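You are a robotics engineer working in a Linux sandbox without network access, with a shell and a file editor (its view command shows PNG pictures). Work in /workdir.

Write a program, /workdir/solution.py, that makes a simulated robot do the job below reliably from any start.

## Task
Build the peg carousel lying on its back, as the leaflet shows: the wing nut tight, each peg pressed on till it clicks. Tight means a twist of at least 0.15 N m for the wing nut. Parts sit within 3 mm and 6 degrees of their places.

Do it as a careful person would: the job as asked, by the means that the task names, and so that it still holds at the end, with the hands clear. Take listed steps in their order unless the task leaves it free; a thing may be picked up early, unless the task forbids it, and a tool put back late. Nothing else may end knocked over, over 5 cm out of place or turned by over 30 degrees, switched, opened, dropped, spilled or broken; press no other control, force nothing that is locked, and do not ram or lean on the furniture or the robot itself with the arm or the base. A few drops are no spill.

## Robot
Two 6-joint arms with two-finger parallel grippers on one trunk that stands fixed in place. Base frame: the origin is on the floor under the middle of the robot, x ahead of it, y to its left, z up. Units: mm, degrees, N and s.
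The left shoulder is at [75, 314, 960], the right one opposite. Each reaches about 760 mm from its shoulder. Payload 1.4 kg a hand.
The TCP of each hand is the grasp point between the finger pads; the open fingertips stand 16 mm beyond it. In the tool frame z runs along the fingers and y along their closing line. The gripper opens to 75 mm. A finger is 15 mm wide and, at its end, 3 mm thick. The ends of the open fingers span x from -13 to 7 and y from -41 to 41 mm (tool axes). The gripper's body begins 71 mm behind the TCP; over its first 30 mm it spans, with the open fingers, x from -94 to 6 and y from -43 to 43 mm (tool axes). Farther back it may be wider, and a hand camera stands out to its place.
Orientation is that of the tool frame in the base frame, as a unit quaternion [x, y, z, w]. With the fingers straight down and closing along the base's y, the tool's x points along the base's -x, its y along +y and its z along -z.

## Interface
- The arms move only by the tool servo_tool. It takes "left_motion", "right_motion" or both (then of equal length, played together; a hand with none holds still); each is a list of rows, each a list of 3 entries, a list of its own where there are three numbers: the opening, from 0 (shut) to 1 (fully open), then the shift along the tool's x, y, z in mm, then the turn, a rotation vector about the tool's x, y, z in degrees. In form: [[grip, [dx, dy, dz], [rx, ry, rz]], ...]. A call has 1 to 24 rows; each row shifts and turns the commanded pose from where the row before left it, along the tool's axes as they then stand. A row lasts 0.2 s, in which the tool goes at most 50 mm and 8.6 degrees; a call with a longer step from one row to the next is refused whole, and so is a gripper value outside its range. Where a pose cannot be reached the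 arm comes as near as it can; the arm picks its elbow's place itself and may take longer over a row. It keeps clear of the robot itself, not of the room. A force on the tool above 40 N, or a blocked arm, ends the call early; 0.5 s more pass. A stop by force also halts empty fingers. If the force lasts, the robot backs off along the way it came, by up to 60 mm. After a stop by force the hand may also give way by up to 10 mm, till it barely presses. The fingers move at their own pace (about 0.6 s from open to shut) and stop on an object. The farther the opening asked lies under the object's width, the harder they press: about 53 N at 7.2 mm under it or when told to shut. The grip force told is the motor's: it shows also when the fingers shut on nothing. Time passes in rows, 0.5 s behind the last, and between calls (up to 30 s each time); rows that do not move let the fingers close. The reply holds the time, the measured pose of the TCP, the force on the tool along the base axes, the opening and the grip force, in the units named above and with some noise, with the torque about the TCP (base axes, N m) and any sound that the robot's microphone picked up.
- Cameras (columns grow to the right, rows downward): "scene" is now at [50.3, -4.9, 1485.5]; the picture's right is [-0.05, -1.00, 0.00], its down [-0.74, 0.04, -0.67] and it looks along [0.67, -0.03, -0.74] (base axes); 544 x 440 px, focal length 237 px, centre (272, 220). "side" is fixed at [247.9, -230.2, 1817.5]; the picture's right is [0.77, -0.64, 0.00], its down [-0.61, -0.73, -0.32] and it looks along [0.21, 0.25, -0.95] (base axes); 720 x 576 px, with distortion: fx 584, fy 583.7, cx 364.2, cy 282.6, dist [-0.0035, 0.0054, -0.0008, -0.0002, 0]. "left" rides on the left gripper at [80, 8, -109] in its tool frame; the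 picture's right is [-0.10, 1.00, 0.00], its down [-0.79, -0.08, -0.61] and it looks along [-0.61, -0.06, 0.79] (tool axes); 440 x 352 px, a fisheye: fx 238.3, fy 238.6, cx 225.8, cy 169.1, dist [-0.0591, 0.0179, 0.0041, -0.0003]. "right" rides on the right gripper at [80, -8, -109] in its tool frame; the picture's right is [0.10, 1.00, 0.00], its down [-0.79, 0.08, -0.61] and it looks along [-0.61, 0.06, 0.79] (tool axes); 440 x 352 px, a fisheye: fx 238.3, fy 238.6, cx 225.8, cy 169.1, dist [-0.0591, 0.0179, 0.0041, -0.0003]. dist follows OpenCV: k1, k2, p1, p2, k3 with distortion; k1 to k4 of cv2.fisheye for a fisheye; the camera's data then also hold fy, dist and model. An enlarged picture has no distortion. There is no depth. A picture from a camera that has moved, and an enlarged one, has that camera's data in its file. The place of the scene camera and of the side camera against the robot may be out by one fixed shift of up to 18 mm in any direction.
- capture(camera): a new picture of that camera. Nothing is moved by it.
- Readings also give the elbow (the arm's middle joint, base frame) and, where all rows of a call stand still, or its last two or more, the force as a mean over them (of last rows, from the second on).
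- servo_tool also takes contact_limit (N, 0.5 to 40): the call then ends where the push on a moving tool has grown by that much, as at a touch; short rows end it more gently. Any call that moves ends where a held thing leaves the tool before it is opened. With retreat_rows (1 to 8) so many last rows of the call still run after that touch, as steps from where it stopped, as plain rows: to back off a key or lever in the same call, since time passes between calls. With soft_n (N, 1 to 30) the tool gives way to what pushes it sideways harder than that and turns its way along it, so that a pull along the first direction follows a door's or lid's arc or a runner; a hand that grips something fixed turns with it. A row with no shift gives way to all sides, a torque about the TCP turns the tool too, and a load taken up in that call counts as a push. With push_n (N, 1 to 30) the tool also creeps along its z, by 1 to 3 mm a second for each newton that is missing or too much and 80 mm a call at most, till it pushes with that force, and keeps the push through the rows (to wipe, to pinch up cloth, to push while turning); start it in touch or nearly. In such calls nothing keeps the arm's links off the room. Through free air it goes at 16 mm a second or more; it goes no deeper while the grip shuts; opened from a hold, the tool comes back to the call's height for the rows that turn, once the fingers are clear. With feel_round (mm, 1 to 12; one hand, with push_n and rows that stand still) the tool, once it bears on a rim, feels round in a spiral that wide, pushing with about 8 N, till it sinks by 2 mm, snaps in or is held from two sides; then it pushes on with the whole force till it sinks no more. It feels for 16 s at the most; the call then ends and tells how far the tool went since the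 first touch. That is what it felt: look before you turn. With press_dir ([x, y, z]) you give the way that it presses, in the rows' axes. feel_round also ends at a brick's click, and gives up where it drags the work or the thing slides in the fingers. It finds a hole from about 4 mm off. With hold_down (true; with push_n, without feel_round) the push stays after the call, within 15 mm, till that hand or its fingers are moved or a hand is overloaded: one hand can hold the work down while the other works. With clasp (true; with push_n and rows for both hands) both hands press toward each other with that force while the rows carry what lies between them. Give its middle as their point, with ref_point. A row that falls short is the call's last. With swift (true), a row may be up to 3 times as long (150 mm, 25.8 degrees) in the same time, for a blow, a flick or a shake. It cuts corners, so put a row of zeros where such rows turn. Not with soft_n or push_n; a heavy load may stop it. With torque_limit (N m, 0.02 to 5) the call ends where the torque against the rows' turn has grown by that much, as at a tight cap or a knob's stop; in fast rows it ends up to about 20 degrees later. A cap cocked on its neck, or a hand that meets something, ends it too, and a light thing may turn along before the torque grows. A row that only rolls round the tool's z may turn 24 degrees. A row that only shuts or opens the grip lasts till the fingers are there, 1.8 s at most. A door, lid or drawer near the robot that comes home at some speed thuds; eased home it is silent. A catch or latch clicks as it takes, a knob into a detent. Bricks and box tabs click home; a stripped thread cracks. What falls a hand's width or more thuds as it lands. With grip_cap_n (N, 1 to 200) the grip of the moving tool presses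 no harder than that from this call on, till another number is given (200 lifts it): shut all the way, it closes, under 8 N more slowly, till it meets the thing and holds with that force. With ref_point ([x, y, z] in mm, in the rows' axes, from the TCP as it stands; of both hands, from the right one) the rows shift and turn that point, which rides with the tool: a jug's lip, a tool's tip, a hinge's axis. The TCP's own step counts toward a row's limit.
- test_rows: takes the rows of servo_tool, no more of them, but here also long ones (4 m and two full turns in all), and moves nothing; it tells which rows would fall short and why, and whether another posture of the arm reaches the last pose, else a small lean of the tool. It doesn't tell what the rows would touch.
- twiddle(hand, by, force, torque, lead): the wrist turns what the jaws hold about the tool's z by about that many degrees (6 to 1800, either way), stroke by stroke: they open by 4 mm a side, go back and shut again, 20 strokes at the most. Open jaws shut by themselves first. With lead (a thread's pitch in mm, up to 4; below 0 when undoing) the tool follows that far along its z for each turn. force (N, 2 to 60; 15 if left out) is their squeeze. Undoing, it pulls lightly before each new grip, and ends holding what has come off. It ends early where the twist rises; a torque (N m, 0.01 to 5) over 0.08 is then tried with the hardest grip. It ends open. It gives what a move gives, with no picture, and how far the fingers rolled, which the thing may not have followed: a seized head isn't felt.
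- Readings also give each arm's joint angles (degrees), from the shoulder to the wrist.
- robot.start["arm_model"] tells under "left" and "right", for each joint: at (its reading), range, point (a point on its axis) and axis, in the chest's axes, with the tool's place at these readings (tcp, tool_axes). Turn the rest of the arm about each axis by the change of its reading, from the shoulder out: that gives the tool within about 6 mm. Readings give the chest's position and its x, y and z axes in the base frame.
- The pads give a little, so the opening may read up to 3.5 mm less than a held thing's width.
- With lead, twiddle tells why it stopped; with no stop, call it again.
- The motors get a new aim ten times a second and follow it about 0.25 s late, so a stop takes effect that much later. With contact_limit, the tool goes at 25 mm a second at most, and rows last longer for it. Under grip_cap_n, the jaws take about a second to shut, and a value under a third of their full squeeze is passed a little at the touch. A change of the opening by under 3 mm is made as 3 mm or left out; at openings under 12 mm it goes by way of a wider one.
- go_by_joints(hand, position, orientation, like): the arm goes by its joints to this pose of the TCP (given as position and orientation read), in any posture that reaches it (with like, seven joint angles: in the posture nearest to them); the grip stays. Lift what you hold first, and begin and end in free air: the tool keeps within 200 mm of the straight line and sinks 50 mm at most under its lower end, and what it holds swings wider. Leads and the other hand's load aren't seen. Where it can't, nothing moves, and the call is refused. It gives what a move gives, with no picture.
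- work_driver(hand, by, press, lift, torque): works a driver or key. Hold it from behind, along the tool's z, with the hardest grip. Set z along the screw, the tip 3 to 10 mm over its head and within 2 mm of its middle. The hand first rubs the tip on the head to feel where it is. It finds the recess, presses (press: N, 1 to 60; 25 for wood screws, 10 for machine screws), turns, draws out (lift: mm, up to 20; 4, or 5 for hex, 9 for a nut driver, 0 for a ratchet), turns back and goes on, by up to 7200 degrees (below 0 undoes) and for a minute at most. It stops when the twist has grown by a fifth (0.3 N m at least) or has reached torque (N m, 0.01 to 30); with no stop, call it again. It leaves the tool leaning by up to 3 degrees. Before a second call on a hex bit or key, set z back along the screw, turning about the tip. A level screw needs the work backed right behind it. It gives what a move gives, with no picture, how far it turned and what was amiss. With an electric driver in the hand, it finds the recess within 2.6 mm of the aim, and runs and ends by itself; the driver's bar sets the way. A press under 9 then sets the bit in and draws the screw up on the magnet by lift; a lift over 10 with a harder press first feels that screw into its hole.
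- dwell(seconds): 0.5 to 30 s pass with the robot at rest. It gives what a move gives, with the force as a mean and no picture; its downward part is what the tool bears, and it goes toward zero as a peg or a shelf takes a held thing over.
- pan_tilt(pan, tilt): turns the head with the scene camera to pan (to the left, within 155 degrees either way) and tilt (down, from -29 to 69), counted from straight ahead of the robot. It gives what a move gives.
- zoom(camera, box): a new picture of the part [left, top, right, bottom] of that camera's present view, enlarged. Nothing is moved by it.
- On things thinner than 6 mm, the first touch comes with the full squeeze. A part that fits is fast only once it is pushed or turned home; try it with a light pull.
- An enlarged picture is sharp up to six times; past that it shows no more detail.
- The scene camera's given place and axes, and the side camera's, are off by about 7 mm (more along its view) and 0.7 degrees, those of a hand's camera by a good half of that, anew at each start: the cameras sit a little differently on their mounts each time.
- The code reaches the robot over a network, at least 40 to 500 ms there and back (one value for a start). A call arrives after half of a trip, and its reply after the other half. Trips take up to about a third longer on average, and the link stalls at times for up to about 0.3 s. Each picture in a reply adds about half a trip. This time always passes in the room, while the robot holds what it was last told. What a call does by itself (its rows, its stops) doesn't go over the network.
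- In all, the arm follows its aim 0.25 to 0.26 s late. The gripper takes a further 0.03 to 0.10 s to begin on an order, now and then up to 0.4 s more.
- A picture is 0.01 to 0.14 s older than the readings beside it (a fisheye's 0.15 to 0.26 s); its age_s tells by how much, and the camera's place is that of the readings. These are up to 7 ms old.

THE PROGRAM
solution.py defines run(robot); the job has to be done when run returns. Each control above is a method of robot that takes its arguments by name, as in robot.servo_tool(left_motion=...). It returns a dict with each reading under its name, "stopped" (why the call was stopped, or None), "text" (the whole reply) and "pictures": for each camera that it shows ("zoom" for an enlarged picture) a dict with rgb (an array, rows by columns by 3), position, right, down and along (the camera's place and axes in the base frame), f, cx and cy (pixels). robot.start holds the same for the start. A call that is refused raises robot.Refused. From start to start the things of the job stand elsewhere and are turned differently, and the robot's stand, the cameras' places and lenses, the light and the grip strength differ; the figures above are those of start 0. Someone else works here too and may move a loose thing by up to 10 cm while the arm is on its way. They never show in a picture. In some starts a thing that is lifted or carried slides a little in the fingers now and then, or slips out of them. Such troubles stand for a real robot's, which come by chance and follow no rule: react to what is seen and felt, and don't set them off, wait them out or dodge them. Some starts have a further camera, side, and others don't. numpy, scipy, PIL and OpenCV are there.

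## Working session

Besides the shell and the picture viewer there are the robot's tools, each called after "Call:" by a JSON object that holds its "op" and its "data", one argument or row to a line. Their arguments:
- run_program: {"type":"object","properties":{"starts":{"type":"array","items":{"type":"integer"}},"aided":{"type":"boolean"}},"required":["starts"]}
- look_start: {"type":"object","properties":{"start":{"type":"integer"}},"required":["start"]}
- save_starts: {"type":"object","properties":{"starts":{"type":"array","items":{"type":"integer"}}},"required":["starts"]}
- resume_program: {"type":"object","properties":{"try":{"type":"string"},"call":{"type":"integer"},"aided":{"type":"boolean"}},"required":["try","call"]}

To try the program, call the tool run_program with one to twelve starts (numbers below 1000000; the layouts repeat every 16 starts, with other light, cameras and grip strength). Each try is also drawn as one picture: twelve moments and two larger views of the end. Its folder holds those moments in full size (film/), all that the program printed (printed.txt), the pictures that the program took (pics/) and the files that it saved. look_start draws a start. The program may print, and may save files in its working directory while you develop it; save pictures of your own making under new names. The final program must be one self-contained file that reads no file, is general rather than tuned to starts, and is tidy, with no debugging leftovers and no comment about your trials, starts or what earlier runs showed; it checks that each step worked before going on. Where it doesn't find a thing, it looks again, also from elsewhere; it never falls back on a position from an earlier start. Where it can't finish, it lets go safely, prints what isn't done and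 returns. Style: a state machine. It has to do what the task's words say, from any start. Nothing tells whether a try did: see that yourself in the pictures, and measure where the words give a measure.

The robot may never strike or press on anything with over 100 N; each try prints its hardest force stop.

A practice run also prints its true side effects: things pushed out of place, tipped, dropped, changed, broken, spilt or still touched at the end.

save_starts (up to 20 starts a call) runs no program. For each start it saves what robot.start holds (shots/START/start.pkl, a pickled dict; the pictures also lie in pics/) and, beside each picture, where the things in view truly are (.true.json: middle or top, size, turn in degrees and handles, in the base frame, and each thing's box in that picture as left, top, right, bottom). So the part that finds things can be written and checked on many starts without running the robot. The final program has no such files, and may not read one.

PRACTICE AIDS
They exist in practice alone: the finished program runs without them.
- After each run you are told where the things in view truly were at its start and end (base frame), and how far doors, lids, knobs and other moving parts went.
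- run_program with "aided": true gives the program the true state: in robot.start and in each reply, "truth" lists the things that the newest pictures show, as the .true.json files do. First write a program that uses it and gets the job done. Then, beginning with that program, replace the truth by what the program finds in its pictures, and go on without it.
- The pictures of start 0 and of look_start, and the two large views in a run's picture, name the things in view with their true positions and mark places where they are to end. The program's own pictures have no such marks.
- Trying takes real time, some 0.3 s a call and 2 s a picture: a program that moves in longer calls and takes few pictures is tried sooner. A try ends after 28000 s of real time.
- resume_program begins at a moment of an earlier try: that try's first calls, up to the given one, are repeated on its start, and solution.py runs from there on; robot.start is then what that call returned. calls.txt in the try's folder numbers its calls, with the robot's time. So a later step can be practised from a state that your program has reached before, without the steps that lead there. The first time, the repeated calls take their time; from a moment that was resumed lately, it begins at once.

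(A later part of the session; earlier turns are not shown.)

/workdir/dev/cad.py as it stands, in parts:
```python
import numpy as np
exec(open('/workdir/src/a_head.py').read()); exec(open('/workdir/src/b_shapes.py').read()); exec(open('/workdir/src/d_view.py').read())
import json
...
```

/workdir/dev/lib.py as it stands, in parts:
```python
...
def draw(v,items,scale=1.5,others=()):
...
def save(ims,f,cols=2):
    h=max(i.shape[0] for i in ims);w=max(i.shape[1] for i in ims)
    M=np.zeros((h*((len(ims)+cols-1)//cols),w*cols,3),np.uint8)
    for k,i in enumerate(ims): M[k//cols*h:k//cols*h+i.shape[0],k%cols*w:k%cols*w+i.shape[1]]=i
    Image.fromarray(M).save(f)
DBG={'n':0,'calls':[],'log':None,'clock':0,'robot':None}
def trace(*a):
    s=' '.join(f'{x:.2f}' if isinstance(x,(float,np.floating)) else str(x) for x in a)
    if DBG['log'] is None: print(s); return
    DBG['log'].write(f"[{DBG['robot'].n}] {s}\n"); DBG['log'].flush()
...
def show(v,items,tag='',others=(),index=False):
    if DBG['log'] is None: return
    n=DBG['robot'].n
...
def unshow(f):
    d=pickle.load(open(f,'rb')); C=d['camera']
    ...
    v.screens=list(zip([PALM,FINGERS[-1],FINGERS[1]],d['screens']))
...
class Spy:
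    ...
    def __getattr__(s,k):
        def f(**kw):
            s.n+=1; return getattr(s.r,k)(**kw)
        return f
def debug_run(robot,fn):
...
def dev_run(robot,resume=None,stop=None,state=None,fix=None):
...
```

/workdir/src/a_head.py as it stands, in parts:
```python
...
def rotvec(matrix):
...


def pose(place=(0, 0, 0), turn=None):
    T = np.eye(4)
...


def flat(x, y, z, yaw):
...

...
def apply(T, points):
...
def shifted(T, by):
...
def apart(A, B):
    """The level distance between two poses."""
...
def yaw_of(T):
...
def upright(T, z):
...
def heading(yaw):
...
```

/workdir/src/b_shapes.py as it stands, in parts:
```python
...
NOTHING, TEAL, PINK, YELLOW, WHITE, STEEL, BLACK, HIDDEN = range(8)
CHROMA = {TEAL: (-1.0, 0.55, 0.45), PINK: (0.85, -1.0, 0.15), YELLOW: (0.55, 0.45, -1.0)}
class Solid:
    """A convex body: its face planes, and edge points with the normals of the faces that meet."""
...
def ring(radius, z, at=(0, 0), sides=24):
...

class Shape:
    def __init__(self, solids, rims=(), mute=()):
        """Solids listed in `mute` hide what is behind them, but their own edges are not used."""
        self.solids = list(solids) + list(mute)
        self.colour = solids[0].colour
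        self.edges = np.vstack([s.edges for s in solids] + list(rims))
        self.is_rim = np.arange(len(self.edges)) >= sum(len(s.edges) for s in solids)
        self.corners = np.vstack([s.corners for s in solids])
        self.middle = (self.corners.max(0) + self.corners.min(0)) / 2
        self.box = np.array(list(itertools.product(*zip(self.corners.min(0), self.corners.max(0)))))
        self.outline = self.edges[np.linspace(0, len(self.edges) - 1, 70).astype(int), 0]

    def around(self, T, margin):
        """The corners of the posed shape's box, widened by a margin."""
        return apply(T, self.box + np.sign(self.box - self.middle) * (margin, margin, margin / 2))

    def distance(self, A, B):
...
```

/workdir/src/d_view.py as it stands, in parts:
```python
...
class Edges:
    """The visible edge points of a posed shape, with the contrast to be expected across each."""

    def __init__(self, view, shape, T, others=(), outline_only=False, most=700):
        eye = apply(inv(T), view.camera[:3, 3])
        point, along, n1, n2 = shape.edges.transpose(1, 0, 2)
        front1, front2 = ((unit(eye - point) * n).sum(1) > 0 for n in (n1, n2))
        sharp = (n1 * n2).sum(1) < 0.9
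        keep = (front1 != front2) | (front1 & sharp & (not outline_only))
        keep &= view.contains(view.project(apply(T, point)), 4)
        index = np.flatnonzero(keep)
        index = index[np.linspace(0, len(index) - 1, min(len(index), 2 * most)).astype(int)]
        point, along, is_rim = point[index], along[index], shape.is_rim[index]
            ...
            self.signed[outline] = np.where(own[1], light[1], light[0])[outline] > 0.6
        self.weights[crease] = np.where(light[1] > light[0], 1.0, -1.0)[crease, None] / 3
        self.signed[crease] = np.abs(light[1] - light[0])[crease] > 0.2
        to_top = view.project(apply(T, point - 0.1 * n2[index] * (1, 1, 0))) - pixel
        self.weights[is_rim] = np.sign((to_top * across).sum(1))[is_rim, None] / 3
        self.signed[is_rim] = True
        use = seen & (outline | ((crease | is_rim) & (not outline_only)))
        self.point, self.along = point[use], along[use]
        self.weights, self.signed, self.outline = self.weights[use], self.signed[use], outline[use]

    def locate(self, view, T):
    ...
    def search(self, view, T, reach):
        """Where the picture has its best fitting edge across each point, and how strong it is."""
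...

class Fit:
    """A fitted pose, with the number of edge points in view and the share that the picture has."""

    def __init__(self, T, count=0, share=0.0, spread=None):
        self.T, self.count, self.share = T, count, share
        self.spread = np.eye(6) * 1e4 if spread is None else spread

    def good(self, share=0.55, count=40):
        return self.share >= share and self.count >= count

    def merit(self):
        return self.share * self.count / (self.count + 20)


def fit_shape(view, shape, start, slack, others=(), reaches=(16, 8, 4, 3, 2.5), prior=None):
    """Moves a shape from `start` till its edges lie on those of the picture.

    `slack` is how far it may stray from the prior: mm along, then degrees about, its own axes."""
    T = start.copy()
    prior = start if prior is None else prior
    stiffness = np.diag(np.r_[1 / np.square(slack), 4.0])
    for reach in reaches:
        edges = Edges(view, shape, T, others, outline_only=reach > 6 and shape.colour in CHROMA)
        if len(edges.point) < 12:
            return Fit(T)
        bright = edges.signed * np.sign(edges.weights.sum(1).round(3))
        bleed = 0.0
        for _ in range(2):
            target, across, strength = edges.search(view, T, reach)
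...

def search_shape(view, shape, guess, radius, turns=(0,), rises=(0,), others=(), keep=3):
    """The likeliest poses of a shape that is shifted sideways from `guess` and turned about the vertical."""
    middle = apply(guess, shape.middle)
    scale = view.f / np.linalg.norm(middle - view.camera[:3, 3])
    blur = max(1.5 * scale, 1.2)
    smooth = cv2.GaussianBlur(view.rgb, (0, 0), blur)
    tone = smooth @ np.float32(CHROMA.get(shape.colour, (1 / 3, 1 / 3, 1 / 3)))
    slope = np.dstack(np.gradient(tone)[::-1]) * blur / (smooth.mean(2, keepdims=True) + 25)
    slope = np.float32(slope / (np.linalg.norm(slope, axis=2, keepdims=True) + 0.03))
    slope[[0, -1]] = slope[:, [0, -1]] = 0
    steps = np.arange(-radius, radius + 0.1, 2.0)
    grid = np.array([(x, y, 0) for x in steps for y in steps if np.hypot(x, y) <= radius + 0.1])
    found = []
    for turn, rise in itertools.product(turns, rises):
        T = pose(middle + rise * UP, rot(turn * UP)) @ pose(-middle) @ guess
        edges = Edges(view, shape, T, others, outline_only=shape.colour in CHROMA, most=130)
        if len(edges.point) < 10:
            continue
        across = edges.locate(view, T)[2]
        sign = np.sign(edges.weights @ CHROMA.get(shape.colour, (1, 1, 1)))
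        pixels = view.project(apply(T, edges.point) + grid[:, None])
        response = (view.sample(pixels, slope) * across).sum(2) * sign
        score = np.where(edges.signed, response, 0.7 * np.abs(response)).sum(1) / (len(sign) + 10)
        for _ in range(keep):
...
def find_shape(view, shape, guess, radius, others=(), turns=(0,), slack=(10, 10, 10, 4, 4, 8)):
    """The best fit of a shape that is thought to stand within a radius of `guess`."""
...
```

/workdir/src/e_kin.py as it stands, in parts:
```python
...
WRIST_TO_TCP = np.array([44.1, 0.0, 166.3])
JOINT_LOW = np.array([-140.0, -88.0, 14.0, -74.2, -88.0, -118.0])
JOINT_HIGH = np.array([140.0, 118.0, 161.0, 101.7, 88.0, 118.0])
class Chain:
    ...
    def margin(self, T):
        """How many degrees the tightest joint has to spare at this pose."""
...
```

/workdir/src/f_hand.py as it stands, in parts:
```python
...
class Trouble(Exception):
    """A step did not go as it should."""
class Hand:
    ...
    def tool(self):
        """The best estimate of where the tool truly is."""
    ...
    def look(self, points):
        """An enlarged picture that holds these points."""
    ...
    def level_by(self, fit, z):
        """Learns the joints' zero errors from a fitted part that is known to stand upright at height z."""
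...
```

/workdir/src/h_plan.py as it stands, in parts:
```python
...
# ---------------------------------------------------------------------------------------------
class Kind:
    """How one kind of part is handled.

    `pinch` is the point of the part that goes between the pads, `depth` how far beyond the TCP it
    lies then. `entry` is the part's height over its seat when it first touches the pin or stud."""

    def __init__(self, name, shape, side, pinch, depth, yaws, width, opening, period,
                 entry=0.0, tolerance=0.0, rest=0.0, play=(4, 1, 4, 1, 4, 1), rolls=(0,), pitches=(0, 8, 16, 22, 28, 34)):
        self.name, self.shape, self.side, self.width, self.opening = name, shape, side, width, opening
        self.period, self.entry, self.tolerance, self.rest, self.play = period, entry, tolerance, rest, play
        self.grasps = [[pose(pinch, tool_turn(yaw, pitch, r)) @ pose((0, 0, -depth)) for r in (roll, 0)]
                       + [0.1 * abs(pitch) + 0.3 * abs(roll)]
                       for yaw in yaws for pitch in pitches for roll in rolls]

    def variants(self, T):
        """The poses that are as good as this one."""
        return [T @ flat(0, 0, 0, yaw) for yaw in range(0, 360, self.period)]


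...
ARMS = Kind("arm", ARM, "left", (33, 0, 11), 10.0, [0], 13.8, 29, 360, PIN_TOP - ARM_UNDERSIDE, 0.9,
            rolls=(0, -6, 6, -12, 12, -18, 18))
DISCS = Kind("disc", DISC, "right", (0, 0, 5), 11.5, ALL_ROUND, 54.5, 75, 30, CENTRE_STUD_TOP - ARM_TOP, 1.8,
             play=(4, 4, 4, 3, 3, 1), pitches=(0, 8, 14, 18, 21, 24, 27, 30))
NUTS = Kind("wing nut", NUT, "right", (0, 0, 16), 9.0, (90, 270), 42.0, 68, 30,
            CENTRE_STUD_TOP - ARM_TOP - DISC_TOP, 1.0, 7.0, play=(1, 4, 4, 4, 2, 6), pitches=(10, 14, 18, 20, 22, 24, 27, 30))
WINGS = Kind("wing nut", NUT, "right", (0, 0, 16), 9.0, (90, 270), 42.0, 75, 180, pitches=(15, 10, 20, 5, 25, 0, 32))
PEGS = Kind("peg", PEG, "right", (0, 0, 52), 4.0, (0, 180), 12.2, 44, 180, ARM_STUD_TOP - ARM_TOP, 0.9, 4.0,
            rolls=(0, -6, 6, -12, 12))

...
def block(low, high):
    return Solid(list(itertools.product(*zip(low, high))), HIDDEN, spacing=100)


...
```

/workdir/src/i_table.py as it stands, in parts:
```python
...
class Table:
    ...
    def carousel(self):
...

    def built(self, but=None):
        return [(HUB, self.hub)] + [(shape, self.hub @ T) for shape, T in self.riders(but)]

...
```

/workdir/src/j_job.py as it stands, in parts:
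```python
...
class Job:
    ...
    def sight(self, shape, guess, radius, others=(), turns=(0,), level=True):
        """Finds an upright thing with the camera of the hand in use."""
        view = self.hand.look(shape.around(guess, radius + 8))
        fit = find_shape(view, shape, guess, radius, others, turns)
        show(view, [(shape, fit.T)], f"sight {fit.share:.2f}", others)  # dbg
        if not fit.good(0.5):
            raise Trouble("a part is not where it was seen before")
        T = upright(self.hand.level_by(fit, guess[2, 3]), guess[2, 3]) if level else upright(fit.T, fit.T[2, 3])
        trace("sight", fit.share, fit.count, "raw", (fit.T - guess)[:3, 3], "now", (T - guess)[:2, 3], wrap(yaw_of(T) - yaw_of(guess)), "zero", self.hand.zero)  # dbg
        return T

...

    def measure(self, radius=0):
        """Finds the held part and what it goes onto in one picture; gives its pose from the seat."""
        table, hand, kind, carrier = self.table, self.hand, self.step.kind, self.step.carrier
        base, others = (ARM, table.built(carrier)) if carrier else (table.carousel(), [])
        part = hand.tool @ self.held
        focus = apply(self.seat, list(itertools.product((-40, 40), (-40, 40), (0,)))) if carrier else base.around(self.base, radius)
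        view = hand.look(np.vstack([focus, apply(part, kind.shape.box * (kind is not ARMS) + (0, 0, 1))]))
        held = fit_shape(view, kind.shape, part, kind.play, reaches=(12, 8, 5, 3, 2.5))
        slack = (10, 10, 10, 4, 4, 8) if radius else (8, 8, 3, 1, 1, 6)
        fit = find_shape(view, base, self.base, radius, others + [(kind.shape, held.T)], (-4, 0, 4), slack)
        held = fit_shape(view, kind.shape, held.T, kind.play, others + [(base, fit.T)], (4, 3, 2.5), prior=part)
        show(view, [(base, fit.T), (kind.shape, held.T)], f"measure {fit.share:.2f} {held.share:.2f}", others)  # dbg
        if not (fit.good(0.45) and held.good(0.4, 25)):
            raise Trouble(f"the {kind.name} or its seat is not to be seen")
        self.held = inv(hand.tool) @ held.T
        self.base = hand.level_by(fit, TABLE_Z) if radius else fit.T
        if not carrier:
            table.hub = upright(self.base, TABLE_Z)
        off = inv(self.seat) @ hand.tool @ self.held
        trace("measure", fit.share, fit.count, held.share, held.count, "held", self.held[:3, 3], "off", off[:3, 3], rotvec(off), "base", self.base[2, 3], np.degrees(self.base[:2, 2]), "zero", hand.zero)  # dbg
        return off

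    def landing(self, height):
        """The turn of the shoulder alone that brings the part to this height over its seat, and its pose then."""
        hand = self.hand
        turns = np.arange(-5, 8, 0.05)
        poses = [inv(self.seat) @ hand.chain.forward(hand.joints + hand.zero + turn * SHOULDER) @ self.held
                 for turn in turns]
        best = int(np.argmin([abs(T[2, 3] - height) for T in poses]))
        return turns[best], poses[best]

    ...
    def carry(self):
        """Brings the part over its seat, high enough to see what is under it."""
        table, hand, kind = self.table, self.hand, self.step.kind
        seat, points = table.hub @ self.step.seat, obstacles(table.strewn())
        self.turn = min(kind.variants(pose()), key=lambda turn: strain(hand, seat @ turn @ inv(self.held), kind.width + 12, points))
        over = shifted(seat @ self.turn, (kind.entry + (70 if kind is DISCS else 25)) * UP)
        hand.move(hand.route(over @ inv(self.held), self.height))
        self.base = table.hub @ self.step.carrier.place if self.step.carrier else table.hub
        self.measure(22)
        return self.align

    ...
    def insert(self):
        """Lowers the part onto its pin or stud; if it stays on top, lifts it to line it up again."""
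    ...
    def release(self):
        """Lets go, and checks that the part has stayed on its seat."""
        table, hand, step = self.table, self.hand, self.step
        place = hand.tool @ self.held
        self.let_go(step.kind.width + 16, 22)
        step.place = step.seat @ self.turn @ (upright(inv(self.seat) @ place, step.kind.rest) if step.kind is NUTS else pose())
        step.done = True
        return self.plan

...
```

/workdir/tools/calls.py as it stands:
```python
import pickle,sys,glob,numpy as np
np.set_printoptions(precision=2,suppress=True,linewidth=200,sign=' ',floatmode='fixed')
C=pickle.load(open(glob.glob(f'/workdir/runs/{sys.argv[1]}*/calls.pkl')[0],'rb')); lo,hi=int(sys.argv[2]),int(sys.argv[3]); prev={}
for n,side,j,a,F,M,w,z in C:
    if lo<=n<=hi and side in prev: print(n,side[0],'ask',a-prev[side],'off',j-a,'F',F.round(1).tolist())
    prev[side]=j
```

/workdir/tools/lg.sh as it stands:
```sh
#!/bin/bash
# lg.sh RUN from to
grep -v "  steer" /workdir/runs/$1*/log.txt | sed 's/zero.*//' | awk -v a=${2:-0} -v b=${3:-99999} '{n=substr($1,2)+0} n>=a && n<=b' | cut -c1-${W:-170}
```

View /workdir/v/a.png

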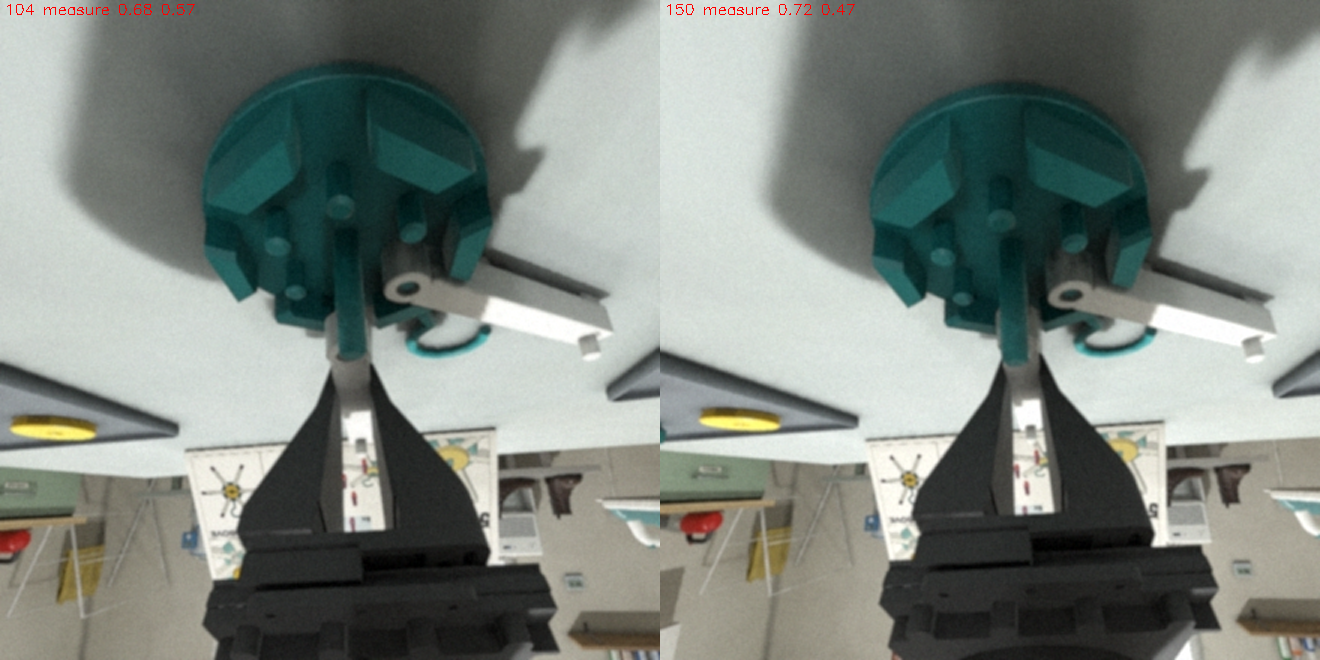

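```bash
cd /workdir && python - <<'E'
p='src/b_shapes.py'; s=open(p).read()
s=s.replace('''        """The corners of the posed shape's box, widened by a margin."""
        return apply(T, self.box + np.sign(self.box - self.middle) * (margin, margin, margin / 2))
''','''        """Points that span the posed shape and a margin round it."""
        points = apply(T, self.corners[::len(self.corners) // 150 + 1])
        return (points[:, None] + margin * np.vstack([np.eye(3), -np.eye(3)]) * (1, 1, 0.5)).reshape(-1, 3)
''')
s=s.rstrip('\n')+'''


class Jointed:
    """Shapes that move as one body, some of them swinging a little about upright pivots.

    Each member is a shape, its pose in the body, and the index of its pivot or None."""

    def __init__(self, members, pivots):
        self.members, self.pivots = members, pivots


'''
s=s.replace('''class Shape:
    def __init__''','''class Shape:
    pivots = ()

    def __init__''')
open(p,'w').write(s)

p='src/d_view.py'; s=open(p).read()
s=s.replace('''        self.weights, self.signed, self.outline = self.weights[use], self.signed[use], outline[use]
''','''        self.weights, self.signed = self.weights[use], self.signed[use]
        self.sway = np.zeros((len(self.point), 3, 0))
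''')
s=s.replace('''class Fit:
    """A fitted pose, with the number of edge points in view and the share that the picture has."""

    def __init__(self, T, count=0, share=0.0, spread=None):
        self.T, self.count, self.share = T, count, share
''','''class JointedEdges(Edges):
    """The edge points of a jointed body; `sway` is how each moves for a degree at each pivot."""

    def __init__(self, view, body, T, others, coarse):
        placed = [(shape, T @ local) for shape, local, _ in body.members]
        parts = []
        for k, (shape, local, pivot) in enumerate(body.members):
            edges = Edges(view, *placed[k], placed[:k] + placed[k + 1:] + list(others), coarse,
                          most=200 if shape is HUB else 90)
            point = apply(local, edges.point)
            sway = np.zeros((len(point), 3, len(body.pivots)))
            if pivot is not None:
                sway[..., pivot] = np.radians(np.cross(UP, point - body.pivots[pivot]))
            parts.append((point, edges.along @ local[:3, :3].T, edges.weights, edges.signed, sway))
        self.point, self.along, self.weights, self.signed, self.sway = map(np.concatenate, zip(*parts))


class Fit:
    """A fitted pose, with the number of edge points in view and the share that the picture has."""

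    def __init__(self, T, count=0, share=0.0, spread=None, swings=()):
        self.T, self.count, self.share, self.swings = T, count, share, swings
''')
s=s.replace("def __init__(self, view, shape, T, others=(), outline_only=False, most=700):\n","def __init__(self, view, shape, T, others=(), coarse=False, most=700):\n        outline_only = coarse and shape.colour in CHROMA\n")
s=s.replace("outline_only=shape.colour in CHROMA, most=130","coarse=True, most=130")
a=s.index("    stiffness = np.diag(np.r_[1 / np.square(slack), 4.0])"); b=s.index("def search_shape")
s=s[:a]+'''    swings = np.zeros(len(shape.pivots))
    stiffness = np.diag(np.r_[1 / np.square(slack), 4.0, swings + 0.3])
    for reach in reaches:
        edges = (JointedEdges if len(swings) else Edges)(view, shape, T, others, reach > 6)
        if len(edges.point) < 12:
            return Fit(T)
        bright = edges.signed * np.sign(edges.weights.sum(1).round(3))
        rest, bleed = edges.point, 0.0
        edges.point = rest + edges.sway @ swings
        for _ in range(2):
            target, across, strength = edges.search(view, T, reach)
            for narrowing in (1.0, 0.7, 0.5, 0.5):
                local = apply(inv(view.camera) @ T, edges.point)
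                pixel = view.f * local[:, :2] / local[:, 2:] + view.centre
                miss = ((target - pixel) * across).sum(1) - bleed * bright
                pull = np.c_[across, -(across * local[:, :2]).sum(1) / local[:, 2]] * view.f / local[:, 2:]
                pull = pull @ view.camera[:3, :3].T @ T[:3, :3]
                J = np.c_[pull, np.radians(np.cross(edges.point, pull)), bright, np.einsum("ni,nik->nk", pull, edges.sway)]
                weight = strength * np.clip(1 - (miss / (reach * narrowing * 1.3)) ** 2, 0, 1) ** 2
                weight = weight / (0.35 * reach) ** 2 * min(1.0, (150 + 30 * len(swings)) / len(miss))
                off = inv(prior) @ T
                H = J.T @ (J * weight[:, None]) + stiffness
                move = np.linalg.solve(H, J.T @ (weight * miss) - stiffness @ np.r_[off[:3, 3], rotvec(off), bleed, swings])
                T, bleed, swings = T @ pose(move[:3], rot(move[3:6])), bleed + move[6], swings + move[7:]
                edges.point = rest + edges.sway @ swings
    found = (np.abs(miss) < 1.3) & (strength > 0.1)
    return Fit(T, len(found), found.mean(), np.linalg.inv(H)[:6, :6], swings)


'''+s[b:]
open(p,'w').write(s)

p='src/i_table.py'; s=open(p).read()
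s=s.replace('''    def built(self, but=None):''','''    def jointed(self):
        """The carousel as built so far, with the arms' play in their slots."""
        arms = self.steps[:6]
        members = [(step.kind.shape, step.place, arms.index(step.carrier or step) if (step.carrier or step) in arms else None)
                   for step in self.steps if step.done and step is not self.nut]
        return Jointed([(HUB, pose(), None)] + members, [arm.seat[:3, 3] for arm in arms])

    def swing(self, angles):
        """Takes in by how much each arm, with its peg, stands turned from where it was thought to."""
        for arm, peg, angle in zip(self.steps[:6], self.steps[-6:], angles):
            arm.place = arm.seat @ flat(0, 0, 0, np.clip(yaw_of(inv(arm.seat) @ arm.place) + angle, -5, 5))
            peg.place = arm.place @ inv(arm.seat) @ peg.seat

    def built(self, but=None):''')
open(p,'w').write(s)

p='src/j_job.py'; s=open(p).read()
a=s.index("    def measure("); b=s.index("    def landing(")
s=s[:a]+'''    def measure_held(self, slack):
        """Finds the held part in a close picture, which is also returned."""
        hand, kind = self.hand, self.step.kind
        part, others = hand.tool @ self.held, self.table.built()
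        view = hand.look(apply(part, kind.focus))
        fit = fit_shape(view, kind.shape, part, slack, others, reaches=(20, 12, 8, 5, 3, 2.5))
        show(view, [(kind.shape, fit.T)], f"held {fit.share:.2f}", others)  # dbg
        if not fit.good(0.4, 25):
            raise Trouble(f"the {kind.name} is not to be seen in the fingers")
        trace("held", fit.share, fit.count, (inv(part) @ fit.T)[:3, 3], rotvec(inv(part) @ fit.T))  # dbg
        self.held = inv(hand.tool) @ fit.T
        return view

    def measure(self, first=False):
        """Finds the held part and what it goes onto; gives the part's pose from its seat."""
        table, hand, kind, carrier = self.table, self.hand, self.step.kind, self.step.carrier
        close = self.measure_held(kind.play if first else np.minimum(kind.play, 1.0))
        others = [(kind.shape, hand.tool @ self.held)]
        if first:
            base, place = (ARM, carrier.place) if carrier else (table.carousel(), pose())
            view = hand.look(apply(table.hub @ self.step.place, 45 * DISC.box / 28) if carrier else HUB.around(table.hub, 24))
            fit = find_shape(view, base, table.hub @ place, 22, others + table.built(carrier) * bool(carrier),
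                             (-4, 0, 4), (10, 10, 3, 1, 1, 6))
            show(view, [(base, fit.T)], f"first {fit.share:.2f}", others)  # dbg
            table.hub = shifted(table.hub, (fit.T - table.hub @ place)[:3, 3]) if carrier else fit.T
        slack = (8, 8, 8, 3, 3, 6) if first else (6, 6, 3, 1, 1, 4)
        if carrier:
            view = hand.look(apply(table.hub, ring(135, ARM_TOP)))
            fit = fit_shape(view, table.jointed(), table.hub, slack, others + [(NUT, table.hub @ table.nut.place)], (10, 6, 4, 3, 2.5))
            table.swing(fit.swings)
            show(view, [(s, fit.T @ T) for s, T, _ in table.jointed().members], f"whole {fit.share:.2f}", others)  # dbg
            trace("swings", np.array([yaw_of(inv(a.seat) @ a.place) for a in table.steps[:6]]), np.sqrt(np.diag(fit.spread)) * 10)  # dbg
        else:
            view = hand.look(HUB.around(table.hub, 6))
            fit = find_shape(view, table.carousel(), table.hub, 4, others, (-4, 0, 4), slack)
            show(view, [(table.carousel(), fit.T)], f"hub {fit.share:.2f}", others)  # dbg
        if not fit.good(0.45):
            raise Trouble(f"the {kind.name}'s seat is not to be seen")
        self.base = table.hub = fit.T
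        if carrier:
            arm = fit_shape(close, ARM, fit.T @ carrier.place, (1, 1, 0.2, 0.2, 0.1, 0.5), others + table.built(carrier), (6, 4, 3))
            show(close, [(ARM, arm.T)], f"arm {arm.share:.2f}", others + table.built(carrier))  # dbg
            trace("refine", arm.share, arm.count, (inv(fit.T @ carrier.place @ pose((96, 0, 17))) @ arm.T @ pose((96, 0, 17)))[:3, 3])  # dbg
            self.base = arm.T if arm.good(0.5) else fit.T @ carrier.place
        if first:
            table.hub = hand.level_by(fit, TABLE_Z)
            self.base = table.hub @ inv(fit.T) @ self.base
        off = inv(self.seat) @ hand.tool @ self.held
        trace("measure", fit.share, fit.count, "off", off[:3, 3], rotvec(off), "base", self.base[2, 3], np.degrees(self.base[:2, 2]), true_offset(self), "zero", hand.zero)  # dbg
        return off

'''+s[b:]
s=s.replace("""        self.base = table.hub @ self.step.carrier.place if self.step.carrier else table.hub
        self.measure(22)
""","""        self.measure(first=True)
""")
s=s.replace("""        step.place = step.seat @ self.turn @ (upright(inv(self.seat) @ place, step.kind.rest) if step.kind is NUTS else pose())
""","""        table.hub = upright(table.hub, TABLE_Z)
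        if step is table.nut:
            step.place = inv(table.hub) @ upright(place, place[2, 3])
""")
s=s.replace("""        view = self.hand.look(shape.around(guess, radius + 8))
        fit = find_shape(view, shape, guess, radius, others, turns)
""","""        view = self.hand.look(shape.around(guess, radius + 8))
        fit = find_shape(view, shape, guess, radius, others, turns)
        if radius > 25 and fit.good(0.4):
            view = self.hand.look(shape.around(fit.T, 8))
            fit = find_shape(view, shape, fit.T, 4, others)
""")
open(p,'w').write(s)

p='src/h_plan.py'; s=open(p).read()
s=s.replace("""        self.grasps = [[""","""        self.focus = block_corners(*focus) if focus else shape.around(pose(), 5)
        self.grasps = [[""")
s=s.replace("rolls=(0,), pitches=(0, 8, 16, 22, 28, 34)):","focus=None,\n                 rolls=(0,), pitches=(0, 8, 12, 16, 19, 22, 25, 28, 34)):")
s=s.replace("""class Kind:
""","""def block_corners(low, high):
    return np.array(list(itertools.product(*zip(low, high))), float)


class Kind:
""")
s=s.replace("""    return Solid(list(itertools.product(*zip(low, high))), HIDDEN, spacing=100)""","""    return Solid(block_corners(low, high), HIDDEN, spacing=100)""")
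s=s.replace("""0.9,
            rolls=(0, -6, 6, -12, 12, -18, 18))""","""0.9,
            focus=((-10, -10, 0), (60, 10, 20)), rolls=(0, -6, 6, -12, 12, -18, 18))""")
s=s.replace("""0.9, 4.0,
            rolls""","""0.9, 4.0,
            focus=((-14, -12, -40), (14, 12, 62)), rolls""")
open(p,'w').write(s)
p='src/e_kin.py'; s=open(p).read()
s=s.replace("[-140.0, -88.0, 14.0,","[-140.0, -88.0, 9.0,")
open(p,'w').write(s)

p='dev/lib.py'; s=open(p).read()
s=s.replace("""            s.n+=1; return getattr(s.r,k)(**kw)
""","""            s.n+=1; r=getattr(s.r,k)(**kw)
            if r.get('truth'): DBG['truth']=r['truth']
            return r
""")
s+='''
def true_poses():
    T=DBG.get('truth') or []
    if isinstance(T,dict): T=T.get('things',[t for v in T.values() if isinstance(v,dict) for t in v.get('things',[])])
    out=[]
    for t in T:
        c=np.array(t['centre']); n=t['name']
        if n=='carousel hub': out.append((HUB,flat(*(c-37*heading(t['yaw']+90))[:2],740,t['yaw']+60),t))
        elif n=='carousel arm': out.append((ARM,flat(*c,t['yaw'])@pose((-48.75,0,-14)),t))
        elif n in('locking disc','wing nut','swivel peg'):
            sh={'locking disc':DISC,'wing nut':NUT,'swivel peg':PEG}[n]; out.append((sh,flat(*c,t['yaw'])@pose(-sh.middle),t))
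    return out
def true_offset(job):
    P=true_poses(); st=job.step; me=job.hand.tool@job.held
    held=[p for p in P if p[0] is st.kind.shape]
    if not held: return ''
    h=min(held,key=lambda p:np.linalg.norm((p[1]-me)[:3,3])-2*min(p[1][2,3]-745,10))
    if st.carrier: seats=[T@pose((96,0,ARM_TOP)) for s,T,t in P if s is ARM]
    else: seats=[T@st.seat for s,T,t in P if s is HUB]
    if not seats: return ''
    seat=min(seats,key=lambda T:apart(T,h[1]))
    return f"TRUE {job.seat[:3,:3].T@(h[1]-seat)[:3,3]} tilt {h[2]['tilt']}"
'''
open(p,'w').write(s)
E
cat > solution.py <<'E'
import sys; sys.path.insert(0,'/workdir/dev')
from lib import *
def run(robot):
    dev_run(robot,resume=('026_start1',548),stop=lambda job,name: name=='plan' or job.step.tries>1)
E
```

```text
(no output)
```

Call:
{"op": "resume_program", "data": {
  "try": "026_start1",
  "call": 548,
  "aided": true
}}

```text
start 1: the program ran to its end; ended at 966 s after 64 calls; force stops 0; side effects: pc peg0 is still touched; picture: runs/027_start1/film.png
truly, at the start (base frame, mm): carousel hub middle [491.0, -51.0, 761.0], turned -141.0 degrees; carousel arm middle [372.0, 279.0, 758.0], turned -100.0 degrees; carousel arm middle [414.0, 272.0, 758.0], turned -100.0 degrees; carousel arm middle [456.0, 264.0, 758.0], turned -100.0 degrees; carousel arm middle [499.0, 257.0, 758.0], turned -100.0 degrees; carousel arm middle [541.0, 250.0, 758.0], turned -100.0 degrees; carousel arm middle [583.0, 243.0, 758.0], turned -100.0 degrees; locking disc middle [550.0, -270.0, 749.0], turned -90.0 degrees; swivel peg middle [390.0, -245.0, 781.0], turned -90.0 degrees; swivel peg middle [390.0, -320.0, 781.0], turned -90.0 degrees; swivel peg middle [390.0, -395.0, 781.0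], turned -90.0 degrees; swivel peg middle [460.0, -245.0, 781.0], turned -90.0 degrees; swivel peg middle [460.0, -320.0, 781.0], turned -90.0 degrees; swivel peg middle [460.0, -395.0, 781.0], turned -90.0 degrees; wing nut middle [550.0, -375.0, 755.0], turned -90.0 degrees; peg tray middle [475.0, -320.0, 746.0], turned -90.0 degrees
truly, at the end (base frame, mm): carousel hub middle [371.0, -26.0, 775.0], turned 144.0 degrees; carousel arm middle [457.0, 29.0, 764.0], turned 21.0 degrees; carousel arm middle [402.0, 71.0, 759.0], turned 81.0 degrees; carousel arm middle [387.0, -66.0, 772.0], turned -93.0 degrees; carousel arm middle [338.0, 44.0, 759.0], turned 142.0 degrees; carousel arm middle [331.0, -27.0, 766.0], turned -154.0 degrees; carousel arm middle [449.0, -39.0, 771.0], turned -37.0 degrees; locking disc middle [393.0, 3.0, 774.0], turned 135.0 degrees; swivel peg middle [383.0, -110.0, 823.0], turned -94.0 degrees; swivel peg middle [390.0, -320.0, 781.0], turned -90.0 degrees; swivel peg middle [390.0, -395.0, 781.0], turned -90.0 degrees; swivel peg middle [460.0, -245.0, 781.0], turned -90.0 degrees; swivel peg middle [460.0, -320.0, 781.0], turned -90.0 degrees; swivel peg middle [460.0, -395.0, 781.0], turned -90.0 degrees; wing nut middle [392.0, 5.0, 790.0], turned 134.0 degrees; peg tray middle [475.0, -320.0, 746.0], turned -90.0 degrees
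align: the peg will not line up
Not done: peg, peg, peg, peg, peg, peg
real 67 s, cpu 5 s
```

```bash
cd /workdir && W=200 tools/lg.sh 027 | head -60;  python tools/dbg.py 027 549:556
```

```text
[548] STATE carry
[550] held 0.87 78 [0.3 0.3 0.6] [ 0.3 -0.1 -0.3]
[552] swings [ 2.2  2.1  0.  -0.9 -1.6 -0.3] [1.6 1.7 2.6 3.2 2.1 5.1]
[552] refine 0.69 129 [-0.1  0.2 -0.2]
[552] measure 0.80 233 off [-6.   5.9 35.7] [ 0.7  1.  -1.5] base 739.87 [ 0.3 -0.5] TRUE [-4.1  4.9 33.6] tilt 1 
[552] STATE align
[566] held 0.89 80 [ 0.  -0.2  0. ] [-0.3 -0.  -0. ]
[567] swings [ 2.6  2.7  0.  -0.3 -1.2  0.5] [1.2 1.7 2.  2.7 1.8 4.7]
[567] refine 0.63 111 [-0.1  0.2  0. ]
[567] measure 0.80 254 off [ 1.2 -3.9 16.3] [-1.6 -0.4 -0.6] base 740.16 [ 0.5 -0.6] TRUE [ 2.4 -3.6 14.6] tilt 1 
[567] landing [-1.4 -0.8] [-0.6  0.4 -0.6]
[578] held 0.90 79 [-0.1 -0.   0.2] [-0.1 -0.1 -0. ]
[579] swings [ 3.   3.   0.   0.2 -0.8  0.8] [1.2 1.6 1.9 2.6 1.7 4.9]
[579] refine 0.60 106 [-0.   0.1  0. ]
[579] measure 0.84 257 off [ 2.7 -2.2 16. ] [-1.  -1.  -0.1] base 740.08 [ 0.2 -0.6] TRUE [ 3.3 -1.6 13.6] tilt 2 
[579] landing [0.2 0.8] [-0.1 -0.3 -0.1]
[579] STATE insert
[580] entered [-0.   1.2  8.5] [-2.9 -2.   4.7]
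[582] held 0.91 80 [-0.1  0.   0.1] [ 0.   0.1 -0.1]
[583] swings [ 3.1  3.2  0.   0.2 -0.8  1.1] [1.2 1.7 2.5 3.5 2.6 4.8]
[583] refine 0.74 61 [-0.6  0.1  0. ]
[583] measure 0.82 217 off [-1.3 -0.   7.9] [-0.6 -0.1  0.1] base 739.83 [ 0.5 -0.7] TRUE [0.1 0.1 5.6] tilt 1 
[583] force [-0.2  0.8  3.7]
[584] STATE align
[586] held 0.90 80 [-0.  -0.1 -0.1] [-0. -0.  0.]
[587] swings [ 4.3  5.   0.   0.4 -0.5 -4.9] [1.3 2.9 2.6 4.2 2.2 5.5]
[587] refine 0.81 62 [-0.6  0.4  0. ]
[587] measure 0.60 232 off [-2.3 -0.1 12.4] [-1.  -0.5 -0.7] base 742.26 [ 0.7 -0.9] TRUE [ 0.2 -0.8  6.6] tilt 1 
[587] landing [-3.4  1.2] [-0.7 -0.2 -0.7]
[592] held 0.86 80 [ 0.   0.  -0.1] [-0.   0.1  0. ]
[593] swings [ 4.2  4.6  0.   0.5 -0.2 -5. ] [1.3 3.2 2.4 3.9 2.  5.1]
[593] refine 0.83 63 [-0.6  0.1 -0.1]
[593] measure 0.61 234 off [-1.8 -0.1 10.7] [-0.1 -1.7 -0.5] base 743.85 [0.4 0.4] TRUE [ 0.  -0.1  7.6] tilt 1 
[593] landing [-2.2  0.4] [ 0.1 -1.5 -0.5]
[596] held 0.88 80 [-0.   0.   0.1] [-0.  -0.   0.1]
[597] swings [ 4.2  4.4  0.   0.8 -0.3 -5. ] [1.2 3.3 2.4 3.7 2.  5.2]
[597] refine 0.69 64 [-0.2  0.  -0.1]
[597] measure 0.65 230 off [-1.3 -0.2 10.4] [ 0.7 -1.8 -0.3] base 746.30 [-0.4  1.4] TRUE [-0.1 -0.2  8.6] tilt 1 
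[597] landing [-1.6  0.1] [ 0.8 -1.7 -0.3]
[603] held 0.89 79 [-0.1 -0.   0.1] [ 0.  -0.1 -0. ]
[604] swings [ 4.1  4.3  0.   0.3 -0.7 -5. ] [1.4 3.5 2.5 3.7 2.1 5.1]
[604] refine 0.83 63 [-0.4  0.2 -0.1]
[604] measure 0.68 229 off [-1.9 -0.1 11.3] [-0.3 -1.6 -0.4] base 748.24 [-0.5  2.1] TRUE [1.8 0.7 9.7] tilt 1 
[604] landing [-2.5  0.7] [-0.  -1.4 -0.4]
[607] held 0.86 79 [-0.  -0.   0.1] [ 0.  -0.  -0.1]
[608] swings [ 4.1  4.1  0.  -0.1 -0.9 -5. ] [1.3 4.  2.6 3.8 2.1 5.1]
[608] refine 0.73 63 [ 0.2  0.2 -0. ]
[608] measure 0.67 234 off [-1.4 -0.2 10.6] [ 0.1 -1.9 -0.7] base 750.18 [-1.2  3.4] TRUE [ 2.5  0.6 10.8] tilt 2 
[608] landing [-1.7  0.2] [ 0.2 -1.8 -0.7]
[611] held 0.84 81 [ 0.1 -0.  -0.3] [ 0.   0.1 -0.3]
[612] swings [ 4.3  4.3  0.   0.3 -0.7 -5. ] [1.2 4.  2.5 3.9 2.  5.1]
[612] refine 0.70 63 [0.1 0.2 0. ]
[612] measure 0.66 235 off [-1.4 -0.1 10.6] [-0.2 -1.6 -0.9] base 752.60 [-1.6  4.5] TRUE [ 2.3  1.3 10.9] tilt 3 
[612] landing [-1.6  0.2] [-0.1 -1.5 -0.9]
[612] TROUBLE the peg will not line up
[612] STATE recover
```

```bash
cd /workdir && python tools/dbg.py 027 578:583; grep "steer" runs/027*/log.txt | head -26 | cut -c1-90; python tools/calls.py 027 553 565
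```

```text
[553]   steer [ 1.6  1.3 -3. ] 0.48 0.35 [-0.7 -0.  -0. ]
[554]   steer [ 1.   0.9 -1.3] 0.20 0.09 [-0.4 -0.1 -0. ]
[555]   steer [-1.2 -0.5 -1. ] 0.15 0.15 [ 0.2 -0.1 -0. ]
[556]   steer [-1.4 -0.4 -1.1] 0.16 0.20 [ 0.2 -0.1 -0. ]
[557]   steer [ 0.4  0.5 -1.1] 0.18 0.13 [-0.2 -0.  -0. ]
[558]   steer [-1.1 -0.7 -1.2] 0.19 0.19 [ 0.1 -0.  -0. ]
[559]   steer [-1.3 -0.4 -1.2] 0.18 0.11 [ 0.1 -0.1 -0. ]
[560]   steer [ 0.5 -0.3 -1.2] 0.21 0.17 [-0.2  0.1 -0. ]
[561]   steer [-2.4 -1.7 -1. ] 0.16 0.17 [ 0.5 -0.  -0. ]
[562]   steer [-0.9 -0.7 -1.1] 0.18 0.13 [ 0.1  0.  -0. ]
[563]   steer [-0.7 -0.8 -1. ] 0.17 0.18 [ 0.1  0.1 -0. ]
[564]   steer [-0.5 -1.  -1. ] 0.17 0.25 [ 0.1  0.1 -0. ]
[565]   steer [-0.6  0.1 -1.2] 0.19 0.22 [-0.  -0.1 -0. ]
[567]   steer [-1.3  1.1 -1.1] 0.15 0.30 [ 0.1 -0.5 -0.7]
[568]   steer [-0.1  0.6 -0.9] 0.13 0.31 [-0.1 -0.1 -0. ]
[569]   steer [ 0.1  0.2 -0.9] 0.14 0.27 [-0.1 -0.  -0. ]
[570]   steer [-0.1  0.6 -0.9] 0.13 0.28 [-0.1 -0.1 -0. ]
[571]   steer [-1.4 -1.  -0.7] 0.11 0.37 [ 0.3  0.  -0. ]
[572]   steer [ 0.4 -0.  -0.6] 0.11 0.39 [-0.1  0.1 -0. ]
[573]   steer [ 0.4 -0.1 -0.6] 0.11 0.37 [-0.1  0.1 -0. ]
[574]   steer [-1.  -0.6 -0.5] 0.08 0.38 [ 0.2 -0.  -0. ]
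[575]   steer [-1.1 -0.6 -0.6] 0.10 0.35 [ 0.2 -0.  -0. ]
[576]   steer [-1.1 -0.4 -0.5] 0.08 0.38 [ 0.2 -0.1 -0. ]
[577]   steer [-0.4 -0.  -0.6] 0.10 0.40 [ 0.  -0.1  0. ]
[584]   steer [4.6 3.6 2.2] -0.41 0.61 [-0.9 -0.1  0. ]
[585]   steer [0.3 0.6 0.5] -0.10 0.22 [-0.1 -0.1  0. ]
553 r ask [ 0.10  1.61  1.69 -5.41 -0.33 -1.42] off [ 0.08  0.18 -0.19  0.53  0.19  0.24] F [0.1, -1.0, 0.2]
554 r ask [ 0.00 -0.00  0.47 -1.13 -0.00 -0.00] off [-0.04 -0.04 -0.01  0.37 -0.05 -0.04] F [-1.7, -1.1, 0.0]
555 r ask [ 0.00  0.00  0.00 -0.39 -0.00 -0.00] off [ 0.01 -0.05  0.12 -0.27  0.04  0.10] F [-0.4, -0.4, -0.3]
556 r ask [-0.00 -0.00  0.00  0.16 -0.00 -0.00] off [ 0.03 -0.01  0.01 -0.17  0.12  0.02] F [1.2, 1.6, -0.6]
557 r ask [ 0.00 -0.00  0.00  0.16 -0.13 -0.00] off [-0.06 -0.01  0.01  0.22 -0.05 -0.05] F [-0.7, -0.5, -1.0]
558 r ask [ 0.00 -0.00  0.00 -0.23 -0.00 -0.00] off [ 0.06  0.01 -0.04 -0.09  0.07  0.06] F [-0.5, -1.2, -0.4]
559 r ask [-0.00 -0.00 -0.00  0.14 -0.00 -0.00] off [-0.07 -0.01  0.02 -0.14 -0.01 -0.07] F [0.7, 1.1, 0.1]
560 r ask [ 0.00 -0.00  0.00  0.13 -0.12 -0.00] off [ 0.03 -0.05  0.05  0.12 -0.08  0.04] F [-0.4, 0.3, 0.0]
561 r ask [ 0.00 -0.00  0.00 -0.19  0.13 -0.00] off [ 0.01  0.04 -0.03 -0.42  0.02  0.00] F [1.5, -0.3, -0.2]
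562 r ask [ 0.00 -0.00 -0.00  0.47 -0.00  0.00] off [-0.02  0.01 -0.02 -0.11 -0.07 -0.02] F [1.0, -0.6, 0.4]
563 r ask [ 0.00 -0.00 -0.00  0.11 -0.00  0.00] off [ 0.03 -0.01  0.04 -0.15  0.00  0.03] F [-0.3, 0.7, 0.2]
564 r ask [-0.00  0.00 -0.00  0.10 -0.00 -0.00] off [ 0.04 -0.01  0.01 -0.11  0.00  0.04] F [-0.1, -0.8, 0.5]
565 r ask [ 0.00  0.00  0.00  0.09  0.14  0.00] off [ 0.01  0.08 -0.14  0.16  0.12 -0.01] F [0.1, -0.5, -0.2]
```

View /workdir/v/a.png

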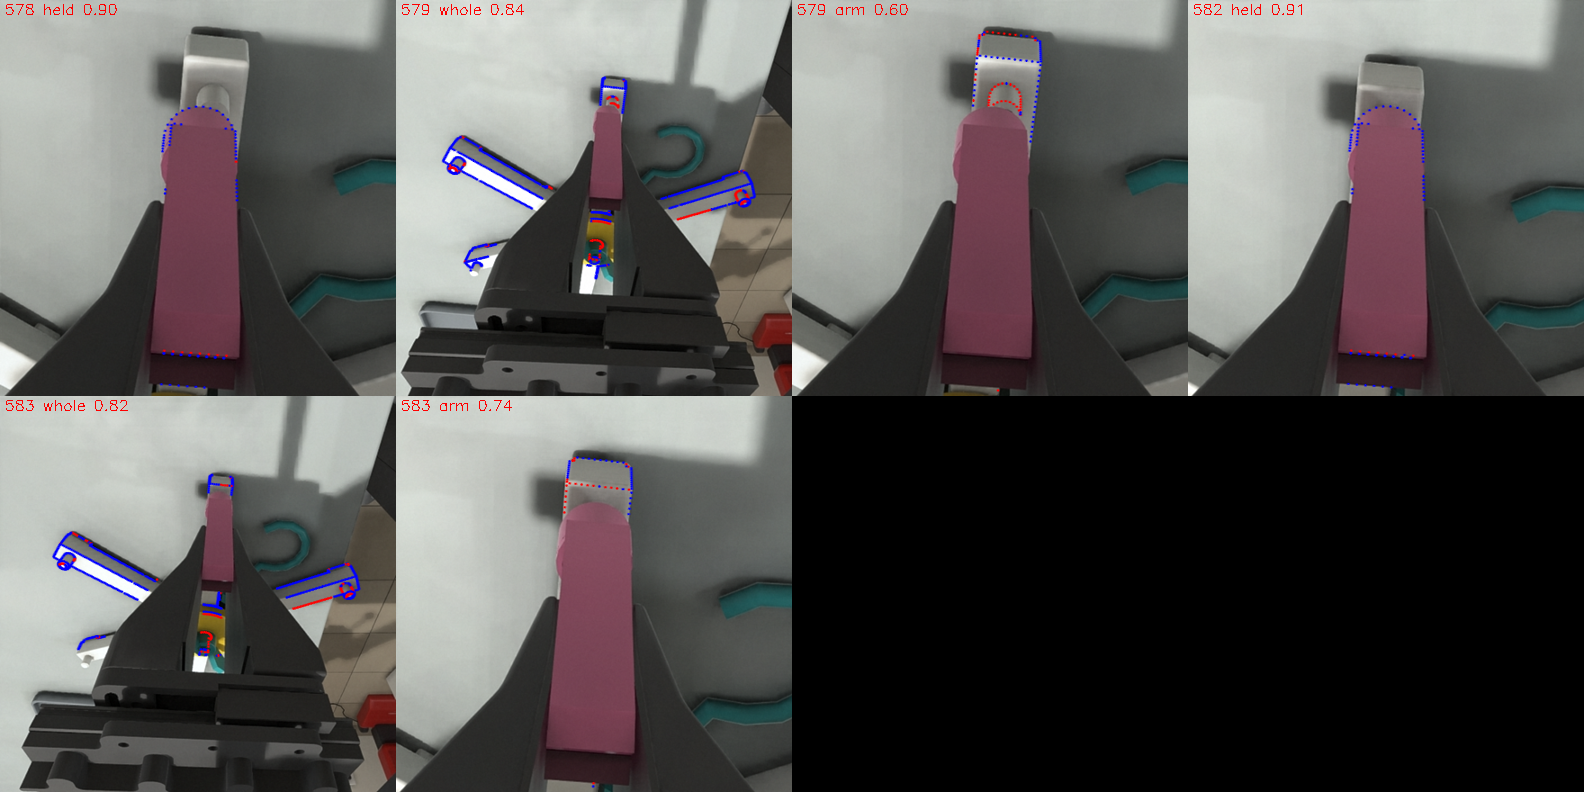

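```bash
cd /workdir && ls runs/026_start1/dbg_054* && python - <<'E'
import sys; sys.path.insert(0,'/workdir/dev')
from lib import *
ims=[]
for f in ['026_start1/dbg_0540_0','026_start1/dbg_0542_0','027_start1/dbg_0550_0']:
    v,items,others,tag=unshow(f'runs/{f}.pkl'); v.screens=[]; ims.append(draw(v,items,1.5))
save(ims,'v/a.png',3)
E
```

```text
runs/026_start1/dbg_0540_0.pkl
runs/026_start1/dbg_0542_0.pkl
```

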